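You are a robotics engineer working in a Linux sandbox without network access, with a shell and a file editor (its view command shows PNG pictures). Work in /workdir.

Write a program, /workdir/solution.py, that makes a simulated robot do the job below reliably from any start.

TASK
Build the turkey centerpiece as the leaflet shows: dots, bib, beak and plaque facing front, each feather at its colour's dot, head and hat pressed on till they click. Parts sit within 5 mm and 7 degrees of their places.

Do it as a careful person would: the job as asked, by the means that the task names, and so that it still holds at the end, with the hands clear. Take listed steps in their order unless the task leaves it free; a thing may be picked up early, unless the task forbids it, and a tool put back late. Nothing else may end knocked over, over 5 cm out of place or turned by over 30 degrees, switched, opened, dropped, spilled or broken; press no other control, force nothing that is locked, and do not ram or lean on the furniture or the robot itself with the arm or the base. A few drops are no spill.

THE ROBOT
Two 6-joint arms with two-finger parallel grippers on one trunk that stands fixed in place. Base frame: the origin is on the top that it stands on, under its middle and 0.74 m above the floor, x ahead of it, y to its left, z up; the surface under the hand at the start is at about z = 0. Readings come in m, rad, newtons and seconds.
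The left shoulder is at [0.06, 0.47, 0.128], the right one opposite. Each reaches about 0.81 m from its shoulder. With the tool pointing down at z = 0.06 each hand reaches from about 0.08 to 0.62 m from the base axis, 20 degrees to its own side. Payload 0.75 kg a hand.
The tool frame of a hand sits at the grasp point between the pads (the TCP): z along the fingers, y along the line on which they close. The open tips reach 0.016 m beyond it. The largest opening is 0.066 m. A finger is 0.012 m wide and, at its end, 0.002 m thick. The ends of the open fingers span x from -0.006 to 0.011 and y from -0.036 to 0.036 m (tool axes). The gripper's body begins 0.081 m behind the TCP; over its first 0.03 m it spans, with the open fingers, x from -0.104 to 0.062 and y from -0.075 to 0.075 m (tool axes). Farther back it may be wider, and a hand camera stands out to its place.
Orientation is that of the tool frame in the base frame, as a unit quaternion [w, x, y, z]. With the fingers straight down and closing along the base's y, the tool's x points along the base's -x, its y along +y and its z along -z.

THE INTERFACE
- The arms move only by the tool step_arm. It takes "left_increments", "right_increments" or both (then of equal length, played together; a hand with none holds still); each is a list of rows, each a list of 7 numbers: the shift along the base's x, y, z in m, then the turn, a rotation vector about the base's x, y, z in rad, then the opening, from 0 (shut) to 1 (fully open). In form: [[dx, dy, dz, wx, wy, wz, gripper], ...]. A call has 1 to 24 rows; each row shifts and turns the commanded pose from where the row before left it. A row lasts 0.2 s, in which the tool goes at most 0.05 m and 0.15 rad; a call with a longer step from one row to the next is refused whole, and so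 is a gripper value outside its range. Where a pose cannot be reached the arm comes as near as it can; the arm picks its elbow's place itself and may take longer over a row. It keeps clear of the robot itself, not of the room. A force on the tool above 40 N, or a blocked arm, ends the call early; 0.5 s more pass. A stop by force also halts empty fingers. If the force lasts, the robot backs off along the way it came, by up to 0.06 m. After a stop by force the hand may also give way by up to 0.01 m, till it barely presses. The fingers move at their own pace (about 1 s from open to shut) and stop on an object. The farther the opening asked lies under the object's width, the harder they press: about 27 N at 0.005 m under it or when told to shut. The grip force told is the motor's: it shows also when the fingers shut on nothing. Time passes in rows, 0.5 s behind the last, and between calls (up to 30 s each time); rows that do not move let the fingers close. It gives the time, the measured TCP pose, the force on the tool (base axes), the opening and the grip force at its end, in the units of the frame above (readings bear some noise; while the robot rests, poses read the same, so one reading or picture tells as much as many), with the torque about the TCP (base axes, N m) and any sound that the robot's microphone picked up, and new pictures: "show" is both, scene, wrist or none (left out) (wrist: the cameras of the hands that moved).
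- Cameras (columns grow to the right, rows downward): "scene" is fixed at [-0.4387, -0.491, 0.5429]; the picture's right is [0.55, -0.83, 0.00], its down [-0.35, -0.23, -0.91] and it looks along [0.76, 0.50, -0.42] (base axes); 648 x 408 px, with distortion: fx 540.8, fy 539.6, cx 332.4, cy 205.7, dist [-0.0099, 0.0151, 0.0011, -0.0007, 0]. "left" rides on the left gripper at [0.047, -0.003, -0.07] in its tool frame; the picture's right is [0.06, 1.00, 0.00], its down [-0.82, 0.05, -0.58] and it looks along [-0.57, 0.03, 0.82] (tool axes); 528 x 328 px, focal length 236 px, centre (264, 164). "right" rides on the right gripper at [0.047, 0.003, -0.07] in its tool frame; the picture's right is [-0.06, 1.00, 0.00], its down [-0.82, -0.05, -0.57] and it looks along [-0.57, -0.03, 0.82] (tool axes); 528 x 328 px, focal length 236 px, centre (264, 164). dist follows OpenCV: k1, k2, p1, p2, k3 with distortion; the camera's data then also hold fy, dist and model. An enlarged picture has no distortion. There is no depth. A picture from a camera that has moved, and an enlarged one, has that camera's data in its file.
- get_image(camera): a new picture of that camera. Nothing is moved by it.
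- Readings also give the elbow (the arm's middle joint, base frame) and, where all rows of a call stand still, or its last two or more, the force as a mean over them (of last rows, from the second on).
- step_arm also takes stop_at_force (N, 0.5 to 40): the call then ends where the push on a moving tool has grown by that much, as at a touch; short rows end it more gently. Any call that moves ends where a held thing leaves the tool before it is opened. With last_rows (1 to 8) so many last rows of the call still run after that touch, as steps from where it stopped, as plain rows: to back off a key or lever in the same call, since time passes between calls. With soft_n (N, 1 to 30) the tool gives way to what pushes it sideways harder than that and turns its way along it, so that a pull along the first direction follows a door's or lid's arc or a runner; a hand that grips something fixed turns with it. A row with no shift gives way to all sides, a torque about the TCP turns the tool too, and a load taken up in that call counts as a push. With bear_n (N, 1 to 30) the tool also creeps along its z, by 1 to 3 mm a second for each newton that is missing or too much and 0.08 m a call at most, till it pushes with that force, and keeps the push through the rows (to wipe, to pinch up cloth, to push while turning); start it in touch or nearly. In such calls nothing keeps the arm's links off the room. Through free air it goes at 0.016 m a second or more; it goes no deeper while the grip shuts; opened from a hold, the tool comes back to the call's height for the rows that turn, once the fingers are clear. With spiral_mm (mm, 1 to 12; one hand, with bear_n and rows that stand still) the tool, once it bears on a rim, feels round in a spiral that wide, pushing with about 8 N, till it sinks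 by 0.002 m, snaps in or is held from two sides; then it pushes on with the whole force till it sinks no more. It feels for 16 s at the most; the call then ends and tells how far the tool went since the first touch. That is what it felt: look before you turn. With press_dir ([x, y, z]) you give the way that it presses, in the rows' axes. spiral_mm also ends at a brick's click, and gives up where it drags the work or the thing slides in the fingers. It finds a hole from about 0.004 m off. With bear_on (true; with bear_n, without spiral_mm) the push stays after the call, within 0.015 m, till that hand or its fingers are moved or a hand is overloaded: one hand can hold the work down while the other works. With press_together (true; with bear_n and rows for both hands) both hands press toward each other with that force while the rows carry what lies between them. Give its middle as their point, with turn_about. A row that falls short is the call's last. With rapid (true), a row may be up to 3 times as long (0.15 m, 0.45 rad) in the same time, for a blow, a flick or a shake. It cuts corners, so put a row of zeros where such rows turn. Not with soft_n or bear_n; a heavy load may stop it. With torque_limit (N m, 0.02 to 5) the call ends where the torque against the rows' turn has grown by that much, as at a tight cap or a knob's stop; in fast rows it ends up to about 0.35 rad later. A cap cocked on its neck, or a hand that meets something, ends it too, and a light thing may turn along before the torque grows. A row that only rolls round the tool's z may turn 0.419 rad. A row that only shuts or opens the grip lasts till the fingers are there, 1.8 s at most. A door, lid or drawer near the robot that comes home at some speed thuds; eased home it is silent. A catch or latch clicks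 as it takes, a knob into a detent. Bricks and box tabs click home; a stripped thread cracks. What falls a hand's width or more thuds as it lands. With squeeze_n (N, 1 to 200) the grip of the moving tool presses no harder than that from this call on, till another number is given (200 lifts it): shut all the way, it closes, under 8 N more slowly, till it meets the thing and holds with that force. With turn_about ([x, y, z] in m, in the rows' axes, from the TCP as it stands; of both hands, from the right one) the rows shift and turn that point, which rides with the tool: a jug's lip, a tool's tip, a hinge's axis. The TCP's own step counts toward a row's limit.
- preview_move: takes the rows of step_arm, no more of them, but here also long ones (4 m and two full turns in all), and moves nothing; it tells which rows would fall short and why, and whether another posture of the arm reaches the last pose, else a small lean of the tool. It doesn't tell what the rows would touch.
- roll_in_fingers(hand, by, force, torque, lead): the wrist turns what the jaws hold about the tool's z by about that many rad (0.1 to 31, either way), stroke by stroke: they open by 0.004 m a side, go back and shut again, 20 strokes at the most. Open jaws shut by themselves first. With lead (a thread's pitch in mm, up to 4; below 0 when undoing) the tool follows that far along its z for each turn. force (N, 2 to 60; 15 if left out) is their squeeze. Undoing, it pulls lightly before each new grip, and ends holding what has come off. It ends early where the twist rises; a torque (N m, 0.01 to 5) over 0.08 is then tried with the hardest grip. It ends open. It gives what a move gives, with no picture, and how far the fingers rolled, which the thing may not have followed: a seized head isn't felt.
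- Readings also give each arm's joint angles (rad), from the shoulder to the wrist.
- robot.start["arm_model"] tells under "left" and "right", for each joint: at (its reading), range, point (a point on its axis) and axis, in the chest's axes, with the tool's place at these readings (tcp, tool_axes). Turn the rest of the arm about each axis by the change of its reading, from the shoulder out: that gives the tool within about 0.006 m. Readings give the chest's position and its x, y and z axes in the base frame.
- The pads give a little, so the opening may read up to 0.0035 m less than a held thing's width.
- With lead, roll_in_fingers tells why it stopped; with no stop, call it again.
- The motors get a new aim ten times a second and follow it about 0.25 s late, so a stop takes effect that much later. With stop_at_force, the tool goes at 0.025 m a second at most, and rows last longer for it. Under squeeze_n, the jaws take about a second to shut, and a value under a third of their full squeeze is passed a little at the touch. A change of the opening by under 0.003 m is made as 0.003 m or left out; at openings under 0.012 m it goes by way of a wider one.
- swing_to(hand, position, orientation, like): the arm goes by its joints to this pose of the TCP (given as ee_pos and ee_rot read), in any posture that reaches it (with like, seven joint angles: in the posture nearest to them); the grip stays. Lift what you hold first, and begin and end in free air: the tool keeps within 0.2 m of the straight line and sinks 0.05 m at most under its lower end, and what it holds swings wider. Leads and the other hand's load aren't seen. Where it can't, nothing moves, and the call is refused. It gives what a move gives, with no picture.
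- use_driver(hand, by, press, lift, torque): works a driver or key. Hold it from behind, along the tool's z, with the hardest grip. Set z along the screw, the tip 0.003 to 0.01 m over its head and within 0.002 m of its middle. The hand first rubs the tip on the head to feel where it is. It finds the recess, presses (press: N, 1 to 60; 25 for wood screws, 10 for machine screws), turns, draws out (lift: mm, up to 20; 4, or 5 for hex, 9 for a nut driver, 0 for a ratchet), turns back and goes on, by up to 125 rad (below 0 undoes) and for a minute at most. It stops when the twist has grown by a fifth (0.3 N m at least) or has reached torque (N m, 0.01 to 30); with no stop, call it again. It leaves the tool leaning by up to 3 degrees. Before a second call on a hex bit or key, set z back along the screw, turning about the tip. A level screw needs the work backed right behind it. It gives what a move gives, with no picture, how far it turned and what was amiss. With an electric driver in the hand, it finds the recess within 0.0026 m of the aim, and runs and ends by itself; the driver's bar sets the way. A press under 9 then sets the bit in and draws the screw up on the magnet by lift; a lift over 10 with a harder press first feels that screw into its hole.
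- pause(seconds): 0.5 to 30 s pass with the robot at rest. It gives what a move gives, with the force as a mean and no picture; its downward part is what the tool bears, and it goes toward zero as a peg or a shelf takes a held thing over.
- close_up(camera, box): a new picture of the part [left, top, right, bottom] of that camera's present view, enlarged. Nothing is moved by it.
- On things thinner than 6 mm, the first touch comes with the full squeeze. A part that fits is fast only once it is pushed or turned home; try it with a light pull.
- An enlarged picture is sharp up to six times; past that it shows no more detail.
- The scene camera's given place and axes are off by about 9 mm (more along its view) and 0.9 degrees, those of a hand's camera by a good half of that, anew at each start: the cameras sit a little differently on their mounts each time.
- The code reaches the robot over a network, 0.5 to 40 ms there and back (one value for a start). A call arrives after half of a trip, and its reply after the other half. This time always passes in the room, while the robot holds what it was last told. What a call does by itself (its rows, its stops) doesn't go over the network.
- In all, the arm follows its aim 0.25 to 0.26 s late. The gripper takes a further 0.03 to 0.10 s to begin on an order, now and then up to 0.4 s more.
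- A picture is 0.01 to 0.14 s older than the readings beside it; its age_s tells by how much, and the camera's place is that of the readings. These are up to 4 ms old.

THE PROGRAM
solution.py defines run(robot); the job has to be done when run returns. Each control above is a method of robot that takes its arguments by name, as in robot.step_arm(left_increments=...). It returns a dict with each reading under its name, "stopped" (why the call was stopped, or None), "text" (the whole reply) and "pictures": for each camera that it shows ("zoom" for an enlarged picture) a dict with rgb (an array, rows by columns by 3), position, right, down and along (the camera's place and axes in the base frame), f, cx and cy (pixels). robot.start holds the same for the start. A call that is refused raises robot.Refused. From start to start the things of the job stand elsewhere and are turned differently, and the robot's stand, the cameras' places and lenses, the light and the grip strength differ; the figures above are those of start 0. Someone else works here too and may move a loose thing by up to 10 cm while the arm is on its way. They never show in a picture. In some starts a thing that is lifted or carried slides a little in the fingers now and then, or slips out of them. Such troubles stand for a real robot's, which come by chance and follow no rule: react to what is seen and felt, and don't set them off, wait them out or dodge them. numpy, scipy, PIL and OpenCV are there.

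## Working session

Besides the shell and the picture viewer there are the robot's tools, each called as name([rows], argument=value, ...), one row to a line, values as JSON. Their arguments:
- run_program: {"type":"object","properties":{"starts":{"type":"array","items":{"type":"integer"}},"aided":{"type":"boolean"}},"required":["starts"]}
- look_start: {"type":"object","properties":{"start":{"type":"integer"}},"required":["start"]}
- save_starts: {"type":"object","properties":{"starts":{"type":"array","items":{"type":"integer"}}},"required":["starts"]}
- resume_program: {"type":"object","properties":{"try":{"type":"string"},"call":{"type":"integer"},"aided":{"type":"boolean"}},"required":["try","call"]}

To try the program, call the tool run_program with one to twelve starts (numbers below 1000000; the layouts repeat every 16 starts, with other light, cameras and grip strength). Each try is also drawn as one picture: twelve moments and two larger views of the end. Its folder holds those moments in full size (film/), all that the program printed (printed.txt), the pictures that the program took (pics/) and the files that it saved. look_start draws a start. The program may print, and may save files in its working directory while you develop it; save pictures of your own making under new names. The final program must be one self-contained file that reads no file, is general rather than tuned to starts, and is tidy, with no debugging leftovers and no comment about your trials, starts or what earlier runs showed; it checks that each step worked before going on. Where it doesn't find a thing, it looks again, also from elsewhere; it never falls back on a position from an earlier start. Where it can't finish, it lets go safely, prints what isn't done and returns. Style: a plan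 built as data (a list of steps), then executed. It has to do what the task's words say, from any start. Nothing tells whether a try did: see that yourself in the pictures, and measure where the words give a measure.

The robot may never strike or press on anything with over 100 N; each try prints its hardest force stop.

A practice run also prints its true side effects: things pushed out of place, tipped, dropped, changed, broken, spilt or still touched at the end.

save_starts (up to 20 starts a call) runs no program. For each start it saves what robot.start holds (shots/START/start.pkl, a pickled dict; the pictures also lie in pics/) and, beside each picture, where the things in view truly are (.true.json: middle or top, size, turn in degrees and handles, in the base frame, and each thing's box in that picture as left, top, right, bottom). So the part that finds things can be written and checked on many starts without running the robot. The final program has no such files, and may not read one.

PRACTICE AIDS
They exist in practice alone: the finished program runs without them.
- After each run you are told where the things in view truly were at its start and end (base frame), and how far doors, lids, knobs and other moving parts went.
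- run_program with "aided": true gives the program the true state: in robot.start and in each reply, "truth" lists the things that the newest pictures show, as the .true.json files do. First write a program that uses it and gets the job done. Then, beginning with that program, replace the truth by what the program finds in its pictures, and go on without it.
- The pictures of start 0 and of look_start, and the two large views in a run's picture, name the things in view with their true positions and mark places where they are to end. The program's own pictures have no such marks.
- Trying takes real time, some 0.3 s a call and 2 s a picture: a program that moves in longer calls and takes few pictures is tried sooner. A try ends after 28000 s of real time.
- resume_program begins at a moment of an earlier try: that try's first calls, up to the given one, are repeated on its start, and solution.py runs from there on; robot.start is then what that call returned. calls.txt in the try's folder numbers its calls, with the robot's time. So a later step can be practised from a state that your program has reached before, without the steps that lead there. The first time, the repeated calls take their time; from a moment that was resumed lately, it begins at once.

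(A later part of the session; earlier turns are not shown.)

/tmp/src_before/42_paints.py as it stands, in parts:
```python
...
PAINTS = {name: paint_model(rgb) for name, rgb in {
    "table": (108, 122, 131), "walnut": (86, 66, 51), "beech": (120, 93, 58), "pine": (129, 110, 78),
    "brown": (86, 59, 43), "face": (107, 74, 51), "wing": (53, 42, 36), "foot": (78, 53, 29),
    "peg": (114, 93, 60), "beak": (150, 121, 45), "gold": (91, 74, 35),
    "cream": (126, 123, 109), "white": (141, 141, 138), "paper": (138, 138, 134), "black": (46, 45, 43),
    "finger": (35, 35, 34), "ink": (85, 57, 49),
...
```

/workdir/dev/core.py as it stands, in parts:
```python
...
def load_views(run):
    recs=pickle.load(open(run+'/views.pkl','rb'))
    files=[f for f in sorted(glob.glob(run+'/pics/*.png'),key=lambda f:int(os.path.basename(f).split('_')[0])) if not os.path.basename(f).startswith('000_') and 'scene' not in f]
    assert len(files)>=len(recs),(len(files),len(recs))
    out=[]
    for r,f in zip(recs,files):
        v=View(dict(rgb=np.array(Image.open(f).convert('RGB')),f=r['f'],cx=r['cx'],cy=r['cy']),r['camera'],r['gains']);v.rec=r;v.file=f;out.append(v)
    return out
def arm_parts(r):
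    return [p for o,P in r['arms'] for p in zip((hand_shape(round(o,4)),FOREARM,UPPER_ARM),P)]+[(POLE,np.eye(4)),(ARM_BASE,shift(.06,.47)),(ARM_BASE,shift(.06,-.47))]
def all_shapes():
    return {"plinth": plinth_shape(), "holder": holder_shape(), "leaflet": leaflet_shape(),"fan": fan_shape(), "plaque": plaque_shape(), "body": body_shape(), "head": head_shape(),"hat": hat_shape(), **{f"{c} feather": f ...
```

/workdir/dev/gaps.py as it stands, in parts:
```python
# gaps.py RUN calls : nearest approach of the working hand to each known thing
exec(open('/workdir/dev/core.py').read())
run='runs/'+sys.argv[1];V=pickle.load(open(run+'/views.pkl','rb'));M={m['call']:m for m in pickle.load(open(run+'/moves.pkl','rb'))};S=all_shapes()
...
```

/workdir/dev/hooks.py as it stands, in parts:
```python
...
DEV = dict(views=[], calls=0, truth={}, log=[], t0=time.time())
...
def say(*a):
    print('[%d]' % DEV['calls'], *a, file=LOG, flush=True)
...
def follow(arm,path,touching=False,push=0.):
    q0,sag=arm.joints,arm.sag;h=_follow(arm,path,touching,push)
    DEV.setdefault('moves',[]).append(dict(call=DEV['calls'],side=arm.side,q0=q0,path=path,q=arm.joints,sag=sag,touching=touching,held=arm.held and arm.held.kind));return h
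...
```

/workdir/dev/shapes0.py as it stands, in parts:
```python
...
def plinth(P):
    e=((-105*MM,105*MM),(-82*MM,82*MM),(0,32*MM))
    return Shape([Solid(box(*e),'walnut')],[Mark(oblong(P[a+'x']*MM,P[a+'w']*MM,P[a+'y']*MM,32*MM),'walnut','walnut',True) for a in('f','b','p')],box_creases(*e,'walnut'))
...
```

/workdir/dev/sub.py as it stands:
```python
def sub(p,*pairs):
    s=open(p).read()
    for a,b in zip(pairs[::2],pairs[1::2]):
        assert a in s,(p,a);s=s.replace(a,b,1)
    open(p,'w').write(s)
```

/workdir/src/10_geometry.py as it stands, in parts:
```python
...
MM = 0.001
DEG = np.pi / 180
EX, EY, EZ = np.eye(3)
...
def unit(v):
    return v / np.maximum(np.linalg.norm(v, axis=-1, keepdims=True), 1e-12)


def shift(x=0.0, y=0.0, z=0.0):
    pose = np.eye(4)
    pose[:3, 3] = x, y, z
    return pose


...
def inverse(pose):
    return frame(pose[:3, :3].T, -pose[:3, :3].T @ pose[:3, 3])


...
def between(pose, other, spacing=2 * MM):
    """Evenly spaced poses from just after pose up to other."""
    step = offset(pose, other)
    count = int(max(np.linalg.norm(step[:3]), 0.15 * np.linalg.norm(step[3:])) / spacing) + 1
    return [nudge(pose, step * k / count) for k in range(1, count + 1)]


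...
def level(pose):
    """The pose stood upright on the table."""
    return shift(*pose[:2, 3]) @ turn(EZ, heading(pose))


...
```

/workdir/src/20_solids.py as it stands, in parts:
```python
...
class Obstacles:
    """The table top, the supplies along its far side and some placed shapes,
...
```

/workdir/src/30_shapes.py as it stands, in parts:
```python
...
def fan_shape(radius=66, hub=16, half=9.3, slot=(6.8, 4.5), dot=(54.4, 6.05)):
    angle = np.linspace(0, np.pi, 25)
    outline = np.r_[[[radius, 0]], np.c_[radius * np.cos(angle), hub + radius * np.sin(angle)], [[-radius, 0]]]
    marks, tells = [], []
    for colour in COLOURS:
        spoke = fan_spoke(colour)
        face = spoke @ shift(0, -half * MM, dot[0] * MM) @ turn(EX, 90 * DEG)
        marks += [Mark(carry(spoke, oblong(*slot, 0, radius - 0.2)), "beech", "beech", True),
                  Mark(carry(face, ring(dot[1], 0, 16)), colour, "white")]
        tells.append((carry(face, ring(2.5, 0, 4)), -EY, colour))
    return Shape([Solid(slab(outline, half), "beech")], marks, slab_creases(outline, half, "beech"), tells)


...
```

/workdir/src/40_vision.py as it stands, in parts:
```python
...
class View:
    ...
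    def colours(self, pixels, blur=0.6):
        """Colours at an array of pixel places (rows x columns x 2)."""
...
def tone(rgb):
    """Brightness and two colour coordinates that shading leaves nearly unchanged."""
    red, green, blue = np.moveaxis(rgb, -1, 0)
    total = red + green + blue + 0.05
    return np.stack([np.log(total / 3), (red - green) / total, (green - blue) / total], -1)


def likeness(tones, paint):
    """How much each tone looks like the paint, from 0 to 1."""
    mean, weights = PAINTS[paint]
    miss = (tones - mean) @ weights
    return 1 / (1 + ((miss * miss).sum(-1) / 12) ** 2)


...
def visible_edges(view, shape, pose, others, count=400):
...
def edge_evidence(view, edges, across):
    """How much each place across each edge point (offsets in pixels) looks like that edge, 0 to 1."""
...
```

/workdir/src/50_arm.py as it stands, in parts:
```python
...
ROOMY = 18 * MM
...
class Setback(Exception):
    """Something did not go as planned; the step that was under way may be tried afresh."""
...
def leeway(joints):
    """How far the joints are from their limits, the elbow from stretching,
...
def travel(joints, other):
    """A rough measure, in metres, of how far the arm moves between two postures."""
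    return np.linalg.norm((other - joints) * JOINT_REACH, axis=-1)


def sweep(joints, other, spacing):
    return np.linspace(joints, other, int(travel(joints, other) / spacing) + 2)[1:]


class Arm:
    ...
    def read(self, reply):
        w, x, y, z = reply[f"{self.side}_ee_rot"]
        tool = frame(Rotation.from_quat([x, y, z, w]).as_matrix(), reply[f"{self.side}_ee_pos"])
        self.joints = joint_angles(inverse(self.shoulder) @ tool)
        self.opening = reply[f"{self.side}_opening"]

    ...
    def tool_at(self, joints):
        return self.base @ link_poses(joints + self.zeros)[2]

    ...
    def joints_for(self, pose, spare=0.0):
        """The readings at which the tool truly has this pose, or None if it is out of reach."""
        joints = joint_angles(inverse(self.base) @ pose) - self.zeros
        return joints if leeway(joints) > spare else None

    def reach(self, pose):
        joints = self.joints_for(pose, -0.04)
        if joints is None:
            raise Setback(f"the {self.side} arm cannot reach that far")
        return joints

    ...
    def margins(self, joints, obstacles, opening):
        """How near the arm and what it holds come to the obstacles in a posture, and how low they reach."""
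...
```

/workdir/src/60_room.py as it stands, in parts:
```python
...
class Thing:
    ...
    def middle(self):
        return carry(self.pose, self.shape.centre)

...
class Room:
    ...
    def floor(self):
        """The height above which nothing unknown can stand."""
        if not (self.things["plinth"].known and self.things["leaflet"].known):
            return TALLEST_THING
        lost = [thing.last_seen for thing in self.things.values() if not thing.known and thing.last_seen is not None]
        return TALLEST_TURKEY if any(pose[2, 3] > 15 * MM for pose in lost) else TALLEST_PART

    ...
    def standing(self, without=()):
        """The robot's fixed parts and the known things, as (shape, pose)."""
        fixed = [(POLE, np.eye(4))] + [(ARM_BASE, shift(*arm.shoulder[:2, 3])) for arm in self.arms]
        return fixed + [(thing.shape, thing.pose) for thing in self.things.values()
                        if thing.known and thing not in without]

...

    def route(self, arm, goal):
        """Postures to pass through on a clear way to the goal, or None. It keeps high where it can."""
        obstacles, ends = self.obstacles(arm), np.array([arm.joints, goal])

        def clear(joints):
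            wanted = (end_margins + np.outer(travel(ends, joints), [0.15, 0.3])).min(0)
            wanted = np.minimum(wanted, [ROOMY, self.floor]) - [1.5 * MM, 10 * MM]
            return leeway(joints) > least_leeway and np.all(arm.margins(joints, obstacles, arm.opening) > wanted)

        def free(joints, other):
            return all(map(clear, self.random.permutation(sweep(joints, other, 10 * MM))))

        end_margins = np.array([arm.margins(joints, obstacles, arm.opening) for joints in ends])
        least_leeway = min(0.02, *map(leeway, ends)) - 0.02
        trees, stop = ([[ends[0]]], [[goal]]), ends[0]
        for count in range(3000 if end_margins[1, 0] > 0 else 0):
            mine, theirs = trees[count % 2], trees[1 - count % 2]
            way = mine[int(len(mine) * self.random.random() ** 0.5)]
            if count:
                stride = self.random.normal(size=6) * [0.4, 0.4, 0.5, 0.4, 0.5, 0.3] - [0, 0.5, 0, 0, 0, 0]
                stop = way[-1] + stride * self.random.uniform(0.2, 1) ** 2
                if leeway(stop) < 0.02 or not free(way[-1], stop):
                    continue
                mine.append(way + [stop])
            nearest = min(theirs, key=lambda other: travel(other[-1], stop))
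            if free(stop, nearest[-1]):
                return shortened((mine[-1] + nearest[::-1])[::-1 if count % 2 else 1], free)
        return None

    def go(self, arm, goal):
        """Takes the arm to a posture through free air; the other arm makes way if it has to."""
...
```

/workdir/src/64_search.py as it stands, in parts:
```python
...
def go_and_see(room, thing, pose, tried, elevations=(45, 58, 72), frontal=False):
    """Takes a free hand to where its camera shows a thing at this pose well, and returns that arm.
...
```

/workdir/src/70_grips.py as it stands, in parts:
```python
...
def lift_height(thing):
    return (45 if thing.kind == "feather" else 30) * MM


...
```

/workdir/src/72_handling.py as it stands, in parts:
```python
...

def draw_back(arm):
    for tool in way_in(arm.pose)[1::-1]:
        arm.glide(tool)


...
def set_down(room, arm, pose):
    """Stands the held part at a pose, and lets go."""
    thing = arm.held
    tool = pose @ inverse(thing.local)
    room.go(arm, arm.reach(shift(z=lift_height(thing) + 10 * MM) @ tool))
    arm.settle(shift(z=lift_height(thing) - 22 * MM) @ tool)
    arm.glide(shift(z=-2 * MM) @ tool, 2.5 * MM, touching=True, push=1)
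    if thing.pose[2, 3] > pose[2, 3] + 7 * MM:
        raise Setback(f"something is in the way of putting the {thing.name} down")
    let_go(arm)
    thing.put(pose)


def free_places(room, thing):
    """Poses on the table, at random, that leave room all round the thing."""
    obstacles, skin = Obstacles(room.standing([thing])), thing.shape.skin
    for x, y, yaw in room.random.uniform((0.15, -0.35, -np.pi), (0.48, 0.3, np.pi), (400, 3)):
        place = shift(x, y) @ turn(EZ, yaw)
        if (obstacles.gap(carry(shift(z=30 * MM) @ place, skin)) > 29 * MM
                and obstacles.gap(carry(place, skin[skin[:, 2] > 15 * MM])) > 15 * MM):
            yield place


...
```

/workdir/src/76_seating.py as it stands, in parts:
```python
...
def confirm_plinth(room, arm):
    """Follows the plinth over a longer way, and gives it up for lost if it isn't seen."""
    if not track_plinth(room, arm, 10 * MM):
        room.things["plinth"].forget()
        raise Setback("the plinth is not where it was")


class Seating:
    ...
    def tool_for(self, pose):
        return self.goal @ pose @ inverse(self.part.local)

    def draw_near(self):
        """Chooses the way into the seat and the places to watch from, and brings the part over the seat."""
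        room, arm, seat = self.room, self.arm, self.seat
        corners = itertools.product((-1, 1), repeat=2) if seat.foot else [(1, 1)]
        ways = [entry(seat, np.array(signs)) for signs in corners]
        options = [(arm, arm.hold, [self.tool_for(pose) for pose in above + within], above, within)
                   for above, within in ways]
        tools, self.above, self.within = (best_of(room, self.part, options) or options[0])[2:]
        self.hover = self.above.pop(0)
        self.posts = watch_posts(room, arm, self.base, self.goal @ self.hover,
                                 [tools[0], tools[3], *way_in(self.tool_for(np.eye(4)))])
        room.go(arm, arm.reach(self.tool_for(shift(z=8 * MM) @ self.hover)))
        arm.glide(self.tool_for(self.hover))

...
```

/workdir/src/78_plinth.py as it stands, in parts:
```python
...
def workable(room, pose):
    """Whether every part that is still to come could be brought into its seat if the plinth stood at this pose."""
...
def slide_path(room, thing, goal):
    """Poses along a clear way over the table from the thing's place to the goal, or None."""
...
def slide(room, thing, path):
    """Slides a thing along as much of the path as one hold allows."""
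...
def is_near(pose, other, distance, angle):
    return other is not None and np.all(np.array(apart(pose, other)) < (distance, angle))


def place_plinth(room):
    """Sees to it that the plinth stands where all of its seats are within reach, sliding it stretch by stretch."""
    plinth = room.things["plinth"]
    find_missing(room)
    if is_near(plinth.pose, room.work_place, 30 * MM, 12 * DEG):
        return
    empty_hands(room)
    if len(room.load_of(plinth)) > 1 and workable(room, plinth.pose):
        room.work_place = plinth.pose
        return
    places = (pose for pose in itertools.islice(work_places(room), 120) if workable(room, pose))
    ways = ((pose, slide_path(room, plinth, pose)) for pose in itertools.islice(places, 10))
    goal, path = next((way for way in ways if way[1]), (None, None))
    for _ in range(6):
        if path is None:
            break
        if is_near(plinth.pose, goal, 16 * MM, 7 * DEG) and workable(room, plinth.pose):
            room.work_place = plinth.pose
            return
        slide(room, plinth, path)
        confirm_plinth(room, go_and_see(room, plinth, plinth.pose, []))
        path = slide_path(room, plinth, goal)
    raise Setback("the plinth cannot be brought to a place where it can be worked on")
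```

View /workdir/pics/a.png

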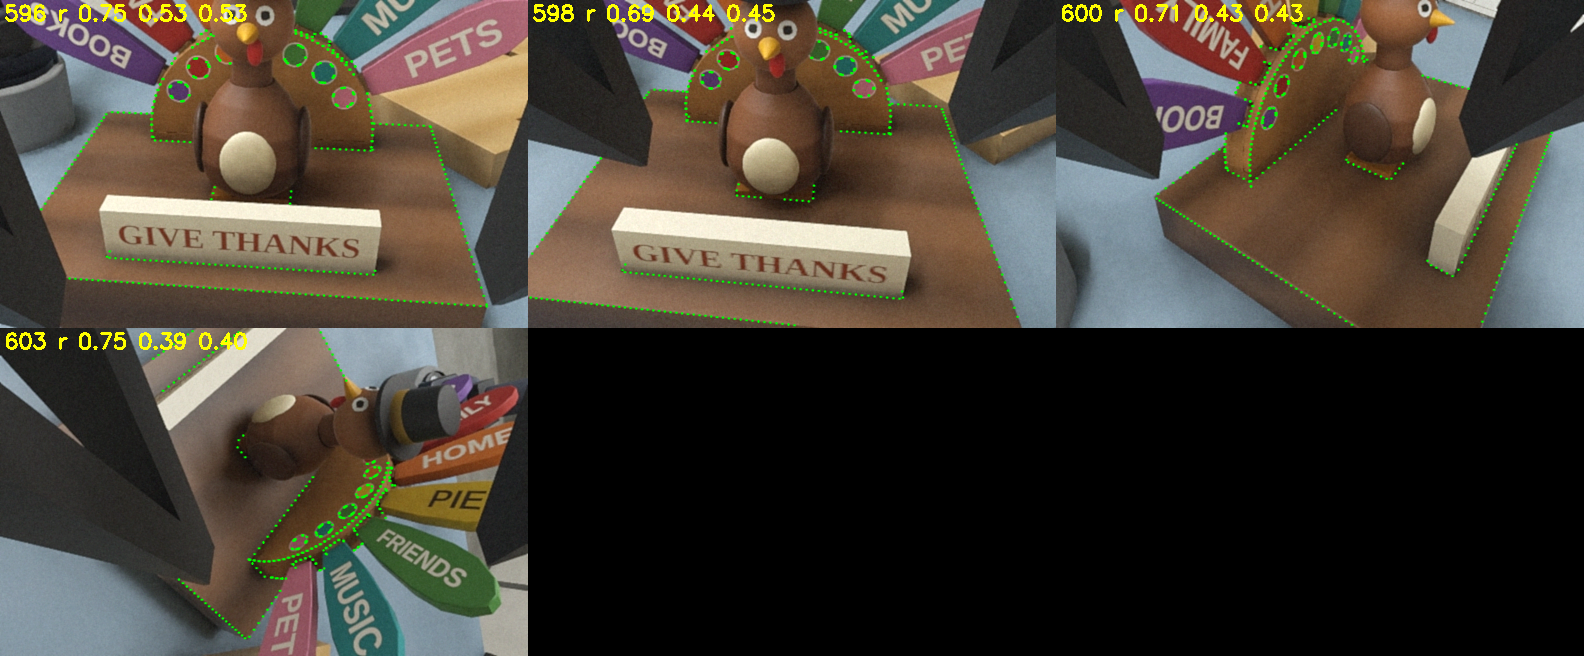

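```bash
cd /workdir && cat > dev/byedge.py <<'E'
# byedge.py NAME RUN calls [RUN calls]: support of a fit by kind of edge, and the tone inside
exec(open('/workdir/dev/core.py').read())
S=all_shapes();name=sys.argv[1]
for run,calls in zip(sys.argv[2::2],sys.argv[3::2]):
  V={v.rec['call']:v for v in load_views('runs/'+run)}
  for c in calls.split(','):
    v=V[int(c)];f=[f for f in v.rec['fits'] if f[0]==name][0]
    oth=arm_parts(v.rec)+[(S[m],P) for m,P in v.rec['things'].items() if m!=name]
    e=visible_edges(v,S[name],f[3],oth);ac=np.linspace(-4,4,41);ev=edge_evidence(v,e,ac);near=np.minimum((ev*np.exp(-.5*(ac/1.3)**2)).max(1)/.4,1)
    key=np.array([('dot' if o=='white' else 'hole' if h else 'crease' if i==o else o if o in('any','walnut') else 'feather') for i,o,h in zip(e.inner,e.outer,e.hole)])
    ins=tone(v.colours((e.pixels-3*e.normals)[None])[0])[e.inner==S[name].solids[0].paint]
    print(run[-2:],c,'%.2f'%f[5],*['%s %d:%.2f'%(k,(key==k).sum(),near[key==k].mean()) for k in sorted(set(key))],'tone',np.median(ins,0),'like %.2f'%likeness(ins,S[name].solids[0].paint).mean())
print(PAINTS[S[name].solids[0].paint][0],PAINTS['walnut'][0])
E
python3 dev/byedge.py fan 027_start34 596,598,600,603,606 023_start6 625,627,629,632 027_start31 $(grep -A3 "== look" runs/027_start31/dev.txt | grep cmp | head -1 | sed 's/\].*//;s/\[//') 027_start34 $(grep "examine fan" runs/027_start34/dev.txt | head -1 | sed 's/\].*//;s/\[//')
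```

```text
34 596 0.53 any 21:0.96 crease 27:0.69 dot 92:0.30 feather 10:0.95 hole 16:0.96 walnut 14:0.72 tone [-1.4   0.12  0.12] like 0.71
34 598 0.44 any 17:0.89 crease 31:0.52 dot 77:0.27 feather 6:0.64 hole 17:0.80 walnut 17:0.59 tone [-1.5   0.12  0.13] like 0.63
34 600 0.43 any 8:0.82 crease 61:0.59 dot 102:0.26 feather 21:0.67 hole 57:0.45 walnut 9:0.89 tone [-1.31  0.13  0.12] like 0.60
34 603 0.39 any 7:0.86 crease 61:0.53 dot 78:0.26 hole 56:0.44 walnut 6:0.58 tone [-1.5   0.12  0.12] like 0.54
34 606 0.43 any 9:0.79 crease 62:0.53 dot 102:0.26 feather 19:0.75 hole 55:0.45 walnut 9:0.98 tone [-1.35  0.13  0.12] like 0.58
t6 625 0.56 any 16:1.00 crease 31:0.79 dot 84:0.31 feather 17:0.72 hole 20:0.82 walnut 15:0.96 tone [-1.3   0.11  0.12] like 0.82
t6 627 0.60 any 13:0.99 crease 32:0.99 dot 78:0.29 feather 14:0.60 hole 20:0.76 walnut 18:0.94 tone [-1.13  0.12  0.13] like 0.86
t6 629 0.42 any 5:0.70 crease 61:0.69 dot 87:0.26 feather 8:0.69 hole 64:0.40 walnut 6:0.52 tone [-1.4   0.11  0.12] like 0.56
t6 632 0.54 any 5:0.88 crease 62:0.89 dot 104:0.29 feather 14:0.54 hole 51:0.65 walnut 6:1.00 tone [-1.24  0.11  0.12] like 0.76
31 698 0.59 any 25:1.00 crease 37:0.89 dot 82:0.31 feather 3:0.34 hole 17:0.80 walnut 14:0.87 tone [-1.43  0.1   0.12] like 0.82
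34 187 0.79 any 57:0.89 crease 78:1.00 hole 113:0.56 walnut 65:0.93 tone [-1.32  0.11  0.12] like 0.76
[-0.99  0.1   0.12] [-1.27  0.09  0.07]
```

```bash
cd /workdir && cat dev/replay.py; head -30 dev/lineups.py
```

```text
# replay.py PREFIXES: re-runs the line-up measurements on logged views and compares with the truth
exec(open('/workdir/dev/lineups.py').read().split("if __name__")[0])
if os.environ.get('X'): exec(os.environ['X']);S.update(all_shapes())
def cached_groups(prefixes):
    out=[]
    for p in prefixes:
        f='/tmp/groups_%s.pkl'%p
        if not os.path.exists(f):
            G=[[dict(file=v.file,rec=v.rec,run=v.run,part=v.part,holder=v.holder,truth=v.truth) for v in g] for g in groups([p])]
            pickle.dump(G,open(f,'wb'))
        out+=pickle.load(open(f,'rb'))
    return out
def revive(d):
    r=d['rec'];v=View(dict(rgb=np.array(Image.open(d['file']).convert('RGB')),f=r['f'],cx=r['cx'],cy=r['cy']),r['camera'],r['gains'])
    v.__dict__.update(d);v.arms=arm_parts(r)[:6];return v
class FakeArm:
    pose=np.eye(4)
class FakeRoom(Room):
    def __init__(s): s.things={n:Thing(n,sh) for n,sh in S.items()};s.arm=FakeArm();s.log=[]
    def show(s,v,part):
        s.view=v;s.arm.pose=v.rec['arms'][v.holder=='right'][1][0]
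        for n,t in s.things.items():
            if n!=part: t.put(v.rec['things'][n]) if n in v.rec['things'] else t.forget()
    def look(s,*a,**k): return s.view
    def scenery(s,without=()): return arm_parts(s.view.rec)+[(t.shape,t.pose) for t in s.things.values() if t.known and t not in without]
    def sight(s,view,thing,cov,pose=None,**k):
        f=Room.sight(s,view,thing,cov,pose,**k);s.log.append((thing.name,f));return f
def replay(g,verbose=False):
    g=[revive(d) for d in g];v=g[0];room=FakeRoom();room.show(v,v.part);part,base=room.things[v.part],room.things[SEATS[v.part].base]
    part.put(v.rec['things'][v.part],room.arm)
    to_part=lever(part.pose[:3,3]-room.arm.pose[:3,3])
    cov=spread(3*MM,(5 if SEATS[v.part].clicks else 2)*DEG)+to_part@spread(0,[0,2*DEG,0],room.arm.pose[:3,:3])@to_part.T
    R=level(v.rec['things']['plinth'])[:3,:3];errs=[];sups=[];ga=Gauge(room,part,base,cov)
    for v in g:
        room.show(v,v.part);room.log=[];ga.look(None);cov=ga.cov
        e=(est_rel(v,part.pose,base.pose)-true_rel(v))/MM
        yaw=(np.degrees(heading(part.pose)-heading(v.rec['things']['plinth']))-v.truth[v.part]['yaw']+v.truth['plinth']['yaw']+90)%180-90
        L=lever(part.middle-part.pose[:3,3]);sd=np.sqrt(np.diag(R.T@(L@cov@L.T)[:3,:3]@R))/MM
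        tilt=np.degrees(np.arccos(min(1,part.pose[2,2])))-v.truth[v.part]['tilt']
        errs.append(np.r_[e,yaw,tilt]);sups.append('/'.join('%.2f'%f.support for n,f in room.log))
        if verbose: print('  ',v.rec['call'],v.rec['side'][0],'look',(-unit(part.middle-v.camera[:3,3])@R).round(1),sups[-1],'err',errs[-1].round(1),'sd',sd.round(1),'%.1f'%np.degrees(np.sqrt(cov[5,5])))
    return errs[-1],sd,sups
def job(g): return replay(g)
if __name__=='__main__':
    from multiprocessing import Pool
    kinds=os.environ.get('K','fan feather body head hat plaque').split()
    G=[g for g in cached_groups(sys.argv[1:]) if g[0]['part'].split()[-1] in kinds]
    if os.environ.get('V'):
        for g in G: print(g[0]['run'],g[0]['part']);replay(g,True)
        sys.exit()
    with Pool(2) as p: res=p.map(job,G)
    for k in kinds:
        l=[(g[0]['run'],g[0]['rec']['call'],*r) for g,r in zip(G,res) if g[0]['part'].split()[-1]==k]
        if not l: continue
        a=np.array([x[2] for x in l]);m=np.median(a,0)
        print(k,len(l),'median',m.round(1),'sd',a.std(0).round(2),'claimed',np.array([x[3] for x in l]).mean(0).round(2))
        for x in l:
            if np.linalg.norm((x[2]-m)[:3])>2 or k!='hat' and abs(x[2][3])>4: print('    ',x[0],x[1],x[2].round(1),*x[4])
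# line-up data: groups of views of a held part over its base, with the truth
exec(open('/workdir/dev/core.py').read())
S=all_shapes();SEATS={s.part:s for s in SEATS}
def groups(prefixes):
    for run in sorted(d for p in prefixes for d in glob.glob('/workdir/runs/'+p+'*')):
        log=pickle.load(open(run+'/log.pkl','rb'))[0];M=pickle.load(open(run+'/moves.pkl','rb'))
        bad=next((i for i,(n,a,r) in enumerate(log,1) if i>10 and any('reach' in k for k in r)),9999)
        cur=[]
        for v in load_views(run):
            r=v.rec;F=r['fits'];v.run=os.path.basename(run)
            if r['call']>=bad: break
            held={m['side']:m['held'] for m in M if m['call']<=r['call']}
            part=next((n for n in reversed([f[0] for f in F]) if n in SEATS and SEATS[n].base==F[0][0]),None) if F else None
            if part is None and cur and F and F[0][0]==SEATS[cur[0].part].base and len(F)==1 and F[0][5]<.35 and len(cur)<3: part=cur[0].part
            side=part and next((s for s,k in held.items() if k==part.split()[-1]),None)
            if part and side:
                v.part,v.holder=part,side;cur.append(v)
                v.truth={NAMES.get(t['name'],t['name']):t for n,a,q in log[max(0,r['call']-12):r['call']] for t in q.get('truth') or []}
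                v.arms=arm_parts(r)[:6]
                if side==r['side']:
                    if len(cur)==3: yield cur
                    cur=[]
            else: cur=[]
def true_rel(v):
    """true middle of the part minus true middle of the base, in plinth axes"""
    b=SEATS[v.part].base;R=turn(EZ,v.truth['plinth']['yaw']*DEG)[:3,:3]
    return (np.array(v.truth[v.part]['centre'])-v.truth[b]['centre'])@R
def mid(n,P): return carry(P,S[n].centre if n!='head' else np.array([0,-5,21.2])*MM)
def est_rel(v,P,B):
    return (mid(v.part,P)-mid(SEATS[v.part].base,B))@level(v.rec['things']['plinth'])[:3,:3]
```

```bash
cd /workdir && time K="fan feather" python3 dev/replay.py 027_start3 2>&1 | cut -c1-170 | head -24; sed -i 's/ring(dot\[1\], 0, 16)), colour, "white")/ring(dot[1], 0, 16)), colour, "either")/' src/30_shapes.py; K="fan feather" python3 dev/replay.py 027_start3 2>&1 | cut -c1-170 | head -24;  sed -i "s/'dot' if o=='white'/'dot' if o=='either'/" dev/byedge.py; python3 dev/byedge.py fan 027_start34 596,598,600,603,606
```

```text
fan 7 median [-0.5  0.1  0.5  0.1 -0.3] sd [0.32 0.26 0.26 0.36 0.32] claimed [0.43 0.37 0.38]
feather 50 median [-0.4 -0.5  0.7  0.5 -0.3] sd [0.64 0.68 0.55 1.02 0.56] claimed [0.54 0.6  0.55]
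fan 7 median [-0.5  0.1  0.5  0.1 -0.3] sd [0.32 0.26 0.26 0.36 0.32] claimed [0.43 0.37 0.38]
feather 50 median [-0.4 -0.4  0.5  0.4 -0.3] sd [0.6  0.71 0.53 1.04 0.56] claimed [0.42 0.52 0.44]
34 596 0.53 any 21:0.96 crease 27:0.69 dot 92:0.93 feather 10:0.95 hole 16:0.96 walnut 14:0.72 tone [-1.4   0.12  0.12] like 0.71
34 598 0.44 any 17:0.89 crease 31:0.52 dot 77:0.93 feather 6:0.64 hole 17:0.80 walnut 17:0.59 tone [-1.5   0.12  0.13] like 0.63
34 600 0.43 any 8:0.82 crease 61:0.59 dot 102:0.96 feather 21:0.67 hole 57:0.45 walnut 9:0.89 tone [-1.31  0.13  0.12] like 0.60
34 603 0.39 any 7:0.86 crease 61:0.53 dot 78:0.94 hole 56:0.44 walnut 6:0.58 tone [-1.5   0.12  0.12] like 0.54
34 606 0.43 any 9:0.79 crease 62:0.53 dot 102:0.97 feather 19:0.75 hole 55:0.45 walnut 9:0.98 tone [-1.35  0.13  0.12] like 0.58
[-0.99  0.1   0.12] [-1.27  0.09  0.07]
real	0m37.480s
user	1m1.145s
sys	0m0.485s
```

```bash
cd /workdir && python3 - <<'E'
exec(open('/workdir/dev/sub.py').read())
s=open('src/60_room.py').read()
a=s.index('    def route(self'); b=s.index('        trees, stop =')
s=s[:a]+'''    def posture_test(self, arm, goal, floor):
        """A test for postures on the arm's way to the goal: whether they leave room, and keep above the floor.
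        Near both ends it asks for less."""
        obstacles, ends = self.obstacles(arm), np.array([arm.joints, goal])
        end_margins = np.array([arm.margins(joints, obstacles, arm.opening) for joints in ends])
        least_leeway = min(0.02, *map(leeway, ends)) - 0.02

        def clear(joints):
            wanted = (end_margins + np.outer(travel(ends, joints), [0.15, 0.3])).min(0)
            wanted = np.minimum(wanted, [ROOMY, floor]) - [1.5 * MM, 10 * MM]
            return leeway(joints) > least_leeway and np.all(arm.margins(joints, obstacles, arm.opening) > wanted)

        return clear

    def route(self, arm, goal):
        """Postures to pass through on a clear way to the goal, or None. It keeps high where it can."""
        if arm.margins(goal, self.obstacles(arm), arm.opening)[0] <= 0:
            return None
        clear = self.posture_test(arm, goal, self.floor)

        def free(joints, other):
            return all(map(clear, self.random.permutation(sweep(joints, other, 10 * MM))))

'''+s[b:]
open('src/60_room.py','w').write(s)
sub('src/60_room.py','''        trees, stop = ([[ends[0]]], [[goal]]), ends[0]
        for count in range(3000 if end_margins[1, 0] > 0 else 0):''','''        trees, stop = ([[arm.joints]], [[goal]]), arm.joints
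        for count in range(3000):''')
sub('src/72_handling.py','''def draw_back(arm):''','''def level_ways(arm, goal):
    """Ways to a posture, as poses of the held part, along which it stays upright; the low and straight ones first."""
    start, end = arm.held.pose, arm.tool_at(goal) @ arm.held.local
    track = np.array([level(arm.tool_at(joints) @ arm.held.local) for joints in sweep(arm.joints, goal, 16 * MM)])
    climb = np.minimum(end[2, 3], end[2, 3] + 60 * MM - np.linalg.norm(track[:, :2, 3] - end[:2, 3], axis=1))
    bend = np.outer(np.sin(np.linspace(0, np.pi, len(track))), np.cross(unit(end[:3, 3] - start[:3, 3]), EZ))
    for height, bulge in sorted(itertools.product(range(50, 180, 20), range(-150, 151, 50)),
                                key=lambda way: way[0] + abs(way[1]) / 4):
        steps = bulge * MM * bend + np.outer(np.maximum(height * MM, climb), EZ)
        poses = [shift(*step) @ pose for step, pose in zip(steps, track)]
        yield between(start, poses[0], 12 * MM) + poses[1:] + between(poses[-1], end, 12 * MM)


def bring(room, arm, tool):
    """Carries the held part through free air to a tool pose; low and upright, if it is one that can stand."""
    goal, hold = arm.reach(tool), inverse(arm.held.local)
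    clear = room.posture_test(arm, goal, 0)
    for poses in level_ways(arm, goal) if arm.held.kind != "feather" else ():
        path = [arm.joints_for(pose @ hold, -0.04) for pose in poses]
        if all(joints is not None for joints in path) and abs(np.diff([arm.joints, *path], axis=0)).max() < 0.4:
            if all(map(clear, room.random.permutation(path))):
                return arm.follow(np.array(path))
    room.go(arm, goal)


def draw_back(arm):''','''    room.go(arm, arm.reach(shift(z=lift_height(thing) + 10 * MM) @ tool))''','''    bring(room, arm, shift(z=lift_height(thing) + 10 * MM) @ tool)''',
'''    """Poses on the table, at random, that leave room all round the thing."""
    obstacles, skin = Obstacles(room.standing([thing])), thing.shape.skin
    for x, y, yaw in room.random.uniform((0.15, -0.35, -np.pi), (0.48, 0.3, np.pi), (400, 3)):
''','''    """Poses on the table, picked at random, that leave room all round the thing; the nearest first."""
    obstacles, skin = Obstacles(room.standing([thing])), thing.shape.skin
    places = room.random.uniform((0.15, -0.4, -np.pi), (0.5, 0.3, np.pi), (600, 3))
    for x, y, yaw in places[np.argsort(np.linalg.norm(places[:, :2] - thing.middle[:2], axis=1))]:
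''')
sub('src/76_seating.py','room.go(arm, arm.reach(self.tool_for(shift(z=8 * MM) @ self.hover)))','bring(room, arm, self.tool_for(shift(z=8 * MM) @ self.hover))')
s=open('src/78_plinth.py').read()
a=s.index('    ways = ((pose, slide_path'); b=s.index('    raise Setback("the plinth cannot be brought')
s=s[:a]+'''    for goal in itertools.islice(places, 25):
        for _ in range(5):
            path = slide_path(room, plinth, goal)
            if path is None or is_near(plinth.pose, goal, 16 * MM, 7 * DEG):
                break
            slide(room, plinth, path)
            confirm_plinth(room, go_and_see(room, plinth, plinth.pose, []))
        if path and workable(room, plinth.pose):
            room.work_place = plinth.pose
            return
'''+s[b:]
open('src/78_plinth.py','w').write(s)
E
cat >> dev/full.py <<'E'
_bring=bring
def bring(room,arm,tool):
    n=len(DEV['moves']);_bring(room,arm,tool);P=[arm.tool_at(q)@arm.held.local for m in DEV['moves'][n:] if m['side']==arm.side for q in m['path']]
    if P and arm.held.kind!='feather': say(' bring',arm.held.kind,'n',len(P),'z %d'%(1000*np.median([p[2,3] for p in P])),'tilt %d'%np.median([np.degrees(np.arccos(min(1,p[2,2]))) for p in P]))
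E
./build.sh dev/hooks.py dev/full.py && dev/fakeall.sh 2>&1 | cut -c1-200; for s in $(seq 0 15); do echo $s $(grep bring /tmp/fake/$s/dev.txt | awk '{printf "%s %s/%s/%s  ",$3,$5,$7,$9}'); done
```

```text
0:  16 [106.4 -23.   -4. ] to [0.31 0.05]; leans l0 r30 l0 l0 l0 l0 l30 l0 l20 r30 r20 r20 r10  [495] cpu 48 s, wall 48 s
1:  48 [-11.9 -51.4 157. ] to [0.34 0.07]; leans l0 r30 l0 l0 l10 l0 l20 l0 l20 r10 r30 r30 l0 r30 r10  [572] cpu 48 s, wall 48 s
2:  48 [ -32.8   53.3 -158. ] to [ 0.23 -0.02]; leans r0 r0 l0 l0 l0 l20 l50 l10 l20 r20 r0 r0 r20  [490] cpu 66 s, wall 66 s
3:  54 [-72.6  64.  178. ] to [0.31 0.05]; 11 [-12.6  11.1  30.8] to [0.31 0.05]; leans r10 l0 r30 l0 l0 l0 l0 l30 l0 l40 l0 r20 l0 r20 r20  [544] cpu 53 s, wall 53 s
4:  43 [ -22.6  -62.  -141. ] to [0.31 0.05]; leans l0 r0 r30 l0 l0 l0 l0 l30 l0 l20 r20 r20 r20 r20  [549] cpu 49 s, wall 49 s
5:  41 [  37.3  -40.  -132. ] to [0.31 0.05]; leans l0 r20 l0 l0 l0 l0 l30 l0 l20 r20 r20 l0 r20 r10  [555] cpu 49 s, wall 49 s
6:  21 [ -6.  48. -58.] to [ 0.23 -0.01]; leans r0 r10 l0 l20 l0 l20 l50 l0 l20 r10 r0 r0 r0 r20  [549] cpu 62 s, wall 62 s
7:  18 [-46.6   2.  -49. ] to [0.31 0.05]; leans l0 r30 l0 l0 l0 l0 l30 l0 l20 r20 r20 r20 r20  [483] cpu 46 s, wall 46 s
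8:  19 [ 50.3 -99.1  29. ] to [0.31 0.05]; leans l0 r30 l0 l0 l0 l0 l30 l0 l20 r30 r20 l0 r20 r20  [516] cpu 44 s, wall 44 s
9:  40 [  55.5   40.  -129. ] to [0.25 0.02]; leans l0 r10 l0 l0 l0 l20 l40 l0 l20 r10 r10 r10 r20  [529] cpu 55 s, wall 55 s
10:  13 [ 13.3  67.1 -23. ] to [0.31 0.05]; leans l0 r20 l0 l10 l10 l0 l30 l0 l40 r30 r20 l0 r20 r20  [553] cpu 48 s, wall 48 s
11:  35 [-87.4  30.6 106. ] to [0.3  0.04]; leans l10 r20 l0 l10 l0 l0 l40 l0 l20 r20 r10 r10 r20 r20  [544] cpu 47 s, wall 46 s
12:  42 [-74.6  77.8 134. ] to [0.31 0.05]; leans r0 r10 r30 l0 l0 l0 l0 l30 l0 l20 r20 r20 l0 r20 r20  [570] cpu 49 s, wall 48 s
13:  27 [-129.6  136.8   26. ] to [ 0.23 -0.03]; leans r0 r0 l0 l0 l0 l30 l50 l10 l20 r10 r0 r0 r0 r20  [550] cpu 72 s, wall 72 s
14:  12 [70.6 15.8 -4. ] to [0.31 0.05]; leans l0 r30 l0 l0 l0 l0 l30 l0 l20 l20 r50 r20 l0 r20 r20  [573] cpu 47 s, wall 47 s
15:  22 [-71.5 129.1 -26. ] to [0.25 0.02]; leans r0 r20 l0 l0 l0 l30 l40 l0 l20 r10 r10 l0 r10 r20  [561] cpu 67 s, wall 67 s
0 fan 31/50/0 body 28/183/45 head 43/56/0 hat 51/50/0 plaque 29/127/17
1 fan 20/120/16 body 28/50/0 body 25/153/19 head 36/205/48 hat 63/150/0 plaque 34/196/18
2 fan 35/49/0 body 36/143/33 head 34/96/0 hat 56/50/0 plaque 45/258/44
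3 fan 30/50/0 body 48/257/31 head 65/50/0 hat 45/50/0 plaque 27/110/22
4 fan 21/49/0 fan 40/50/0 body 46/171/22 head 45/50/0 hat 48/50/0 plaque 25/121/26
5 fan 32/186/27 body 35/236/26 head 51/66/0 hat 54/50/0 plaque 46/256/28
6 fan 35/50/0 body 46/179/22 head 57/49/0 hat 59/50/0 plaque 19/71/15
7 fan 30/50/0 body 49/231/16 head 44/49/0 hat 48/50/0 plaque 44/273/48
8 fan 32/50/0 body 21/109/14 head 47/85/0 hat 60/50/0 plaque 42/192/41
9 fan 32/50/0 body 32/217/24 head 54/68/0 hat 58/49/0 plaque 42/259/31
10 fan 31/121/17 body 41/197/26 head 44/50/0 hat 65/50/0 plaque 43/151/29
11 fan 29/50/0 body 39/206/33 head 38/69/0 head 75/50/0 hat 41/49/0 plaque 38/245/33
12 fan 20/49/0 fan 42/50/0 body 27/144/15 head 50/50/0 hat 70/49/0 plaque 46/202/28
13 fan 44/49/0 body 37/145/24 head 54/50/0 hat 60/49/0 plaque 35/133/23
14 fan 31/49/0 body 22/50/0 body 52/242/52 head 50/78/0 hat 52/50/0 plaque 25/122/29
15 fan 44/50/0 body 32/156/22 head 64/50/0 hat 72/49/0 plaque 43/245/38
```

```bash
cd /workdir && wc -l src/*.py && cat src/72_handling.py
```

```text
   105 src/10_geometry.py
   140 src/20_solids.py
   130 src/30_shapes.py
   265 src/40_vision.py
    19 src/42_paints.py
   206 src/50_arm.py
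   224 src/60_room.py
    81 src/62_calibration.py
   221 src/64_search.py
    95 src/70_grips.py
   154 src/72_handling.py
    70 src/74_aligning.py
   273 src/76_seating.py
    55 src/77_pressing.py
   117 src/78_plinth.py
    97 src/80_plan.py
  2252 total


# ---------------------------------------------------------------- taking, moving and letting go

def recheck(room, arm, thing, doubt):
    """Corrects a standing thing's pose by a look from where the arm is."""
    tilt = (4 if thing.kind == "feather" else 0.4) * DEG
    view = room.look(arm, carry(thing.pose, thing.shape.points), 20)
    found = room.sight(view, thing, spread([doubt, doubt, 1 * MM], [tilt, tilt, 3 * DEG]))
    if found.support < 0.55:
        base = thing.base
        thing.forget()
        if base and base.kind == "holder":
            base.forget()
        raise Setback(f"the {thing.name} is not where it was")
    thing.put(found.pose, thing.base)


def approach(room, arm, thing, tool, opening):
    """Brings the fingers to just short of a tool pose, given in the thing's frame, looking on the way."""
    room.park(arm.partner)
    arm.open_to(opening)
    room.go(arm, arm.reach(stand_off(thing.pose @ tool)))
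    recheck(room, arm, thing, 4 * MM)
    arm.glide(way_in(thing.pose @ tool)[1])
    recheck(room, arm, thing, 1.5 * MM)


def take(room, arm, thing, grip):
    approach(room, arm, thing, grip.pose, grip.gape)
    arm.settle(thing.pose @ grip.pose)
    arm.open_to(0)
    arm.held, arm.hold, base = thing, grip, thing.base
    if base is None or base.kind == "holder":
        thing.home = thing.pose
    thing.put(arm.pose @ inverse(grip.pose), arm)
    if not arm.grips:
        let_go(arm, base)
        raise Setback(f"the fingers did not close on the {thing.name}")


def lift(arm):
    """Draws the held part straight out of whatever it stands in."""
    arm.glide(shift(*arm.held.pose[:3, 2] * lift_height(arm.held)) @ arm.pose)


def level_ways(arm, goal):
    """Ways to a posture, as poses of the held part, along which it stays upright; the low and straight ones first."""
    start, end = arm.held.pose, arm.tool_at(goal) @ arm.held.local
    track = np.array([level(arm.tool_at(joints) @ arm.held.local) for joints in sweep(arm.joints, goal, 16 * MM)])
    climb = np.minimum(end[2, 3], end[2, 3] + 60 * MM - np.linalg.norm(track[:, :2, 3] - end[:2, 3], axis=1))
    bend = np.outer(np.sin(np.linspace(0, np.pi, len(track))), np.cross(unit(end[:3, 3] - start[:3, 3]), EZ))
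    for height, bulge in sorted(itertools.product(range(50, 180, 20), range(-150, 151, 50)),
                                key=lambda way: way[0] + abs(way[1]) / 4):
        steps = bulge * MM * bend + np.outer(np.maximum(height * MM, climb), EZ)
        poses = [shift(*step) @ pose for step, pose in zip(steps, track)]
        yield between(start, poses[0], 12 * MM) + poses[1:] + between(poses[-1], end, 12 * MM)


def bring(room, arm, tool):
    """Carries the held part through free air to a tool pose; low and upright, if it is one that can stand."""
    goal, hold = arm.reach(tool), inverse(arm.held.local)
    clear = room.posture_test(arm, goal, 0)
    for poses in level_ways(arm, goal) if arm.held.kind != "feather" else ():
        path = [arm.joints_for(pose @ hold, -0.04) for pose in poses]
        if all(joints is not None for joints in path) and abs(np.diff([arm.joints, *path], axis=0)).max() < 0.4:
            if all(map(clear, room.random.permutation(path))):
                return arm.follow(np.array(path))
    room.go(arm, goal)


def draw_back(arm):
    for tool in way_in(arm.pose)[1::-1]:
        arm.glide(tool)


def let_go(arm, base=None):
    """Opens the fingers, leaves what they held to its new base, and draws back."""
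    thing, arm.held = arm.held, None
    thing.put(thing.pose, base)
    arm.open_to(arm.hold.gape)
    draw_back(arm)


def set_down(room, arm, pose):
    """Stands the held part at a pose, and lets go."""
    thing = arm.held
    tool = pose @ inverse(thing.local)
    bring(room, arm, shift(z=lift_height(thing) + 10 * MM) @ tool)
    arm.settle(shift(z=lift_height(thing) - 22 * MM) @ tool)
    arm.glide(shift(z=-2 * MM) @ tool, 2.5 * MM, touching=True, push=1)
    if thing.pose[2, 3] > pose[2, 3] + 7 * MM:
        raise Setback(f"something is in the way of putting the {thing.name} down")
    let_go(arm)
    thing.put(pose)


def free_places(room, thing):
    """Poses on the table, picked at random, that leave room all round the thing; the nearest first."""
    obstacles, skin = Obstacles(room.standing([thing])), thing.shape.skin
    places = room.random.uniform((0.15, -0.4, -np.pi), (0.5, 0.3, np.pi), (600, 3))
    for x, y, yaw in places[np.argsort(np.linalg.norm(places[:, :2] - thing.middle[:2], axis=1))]:
        place = shift(x, y) @ turn(EZ, yaw)
        if (obstacles.gap(carry(shift(z=30 * MM) @ place, skin)) > 29 * MM
                and obstacles.gap(carry(place, skin[skin[:, 2] > 15 * MM])) > 15 * MM):
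            yield place


def put_back(room, arm, elsewhere=False):
    """Stands the held part where it came from, or else at a free place."""
    thing = arm.held
    if thing.kind == "feather" and not elsewhere:
        return set_down(room, arm, thing.home)
    for place in itertools.chain([] if elsewhere else [thing.home], free_places(room, thing)):
        if best_of(room, thing, [(arm, arm.hold, way_in(shift(z=5 * MM) @ place @ inverse(thing.local)))]):
            return set_down(room, arm, place)
    raise Setback(f"there is no place to put the {thing.name} down")


def empty_hands(room):
    for arm in room.arms:
        if arm.held:
            put_back(room, arm, elsewhere=room.setbacks > 3)


def stopover(room, thing, goals, depth):
    """A way to carry a part to a free place on the table from which a hand can take it on to one of the goals."""
    for place in free_places(room, thing):
        if best_of(room, thing, ways_to_carry(room, thing, place, goals, depth)):
            option = best_of(room, thing, ways_to_carry(room, thing, thing.pose, [place], 0))
            if option:
                return option
    raise Setback(f"no hand can carry the {thing.name} to its place")


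def pick_up(room, thing, goals, depth):
    """Takes a part by a hold that lets it be set at one of the goals. Returns the arm and that goal."""
    if thing.base in room.arms:
        arm = thing.base
        eases = [leeway(joint_angles(inverse(arm.base) @ goal @ inverse(thing.local))) for goal in goals]
        if max(eases) > 0 and room.setbacks != 3:
            return arm, goals[np.argmax(eases)]
        put_back(room, arm)
    for _ in range(3):
        direct = best_of(room, thing, ways_to_carry(room, thing, thing.pose, goals, depth))
        if direct is None and thing.kind == "feather":
            break
        arm, grip, _, goal = direct or stopover(room, thing, goals, depth)
        take(room, arm, thing, grip)
        lift(arm)
        if direct:
            return arm, goal
        set_down(room, arm, goal)
    raise Setback(f"no hand can carry the {thing.name} to its place")
```

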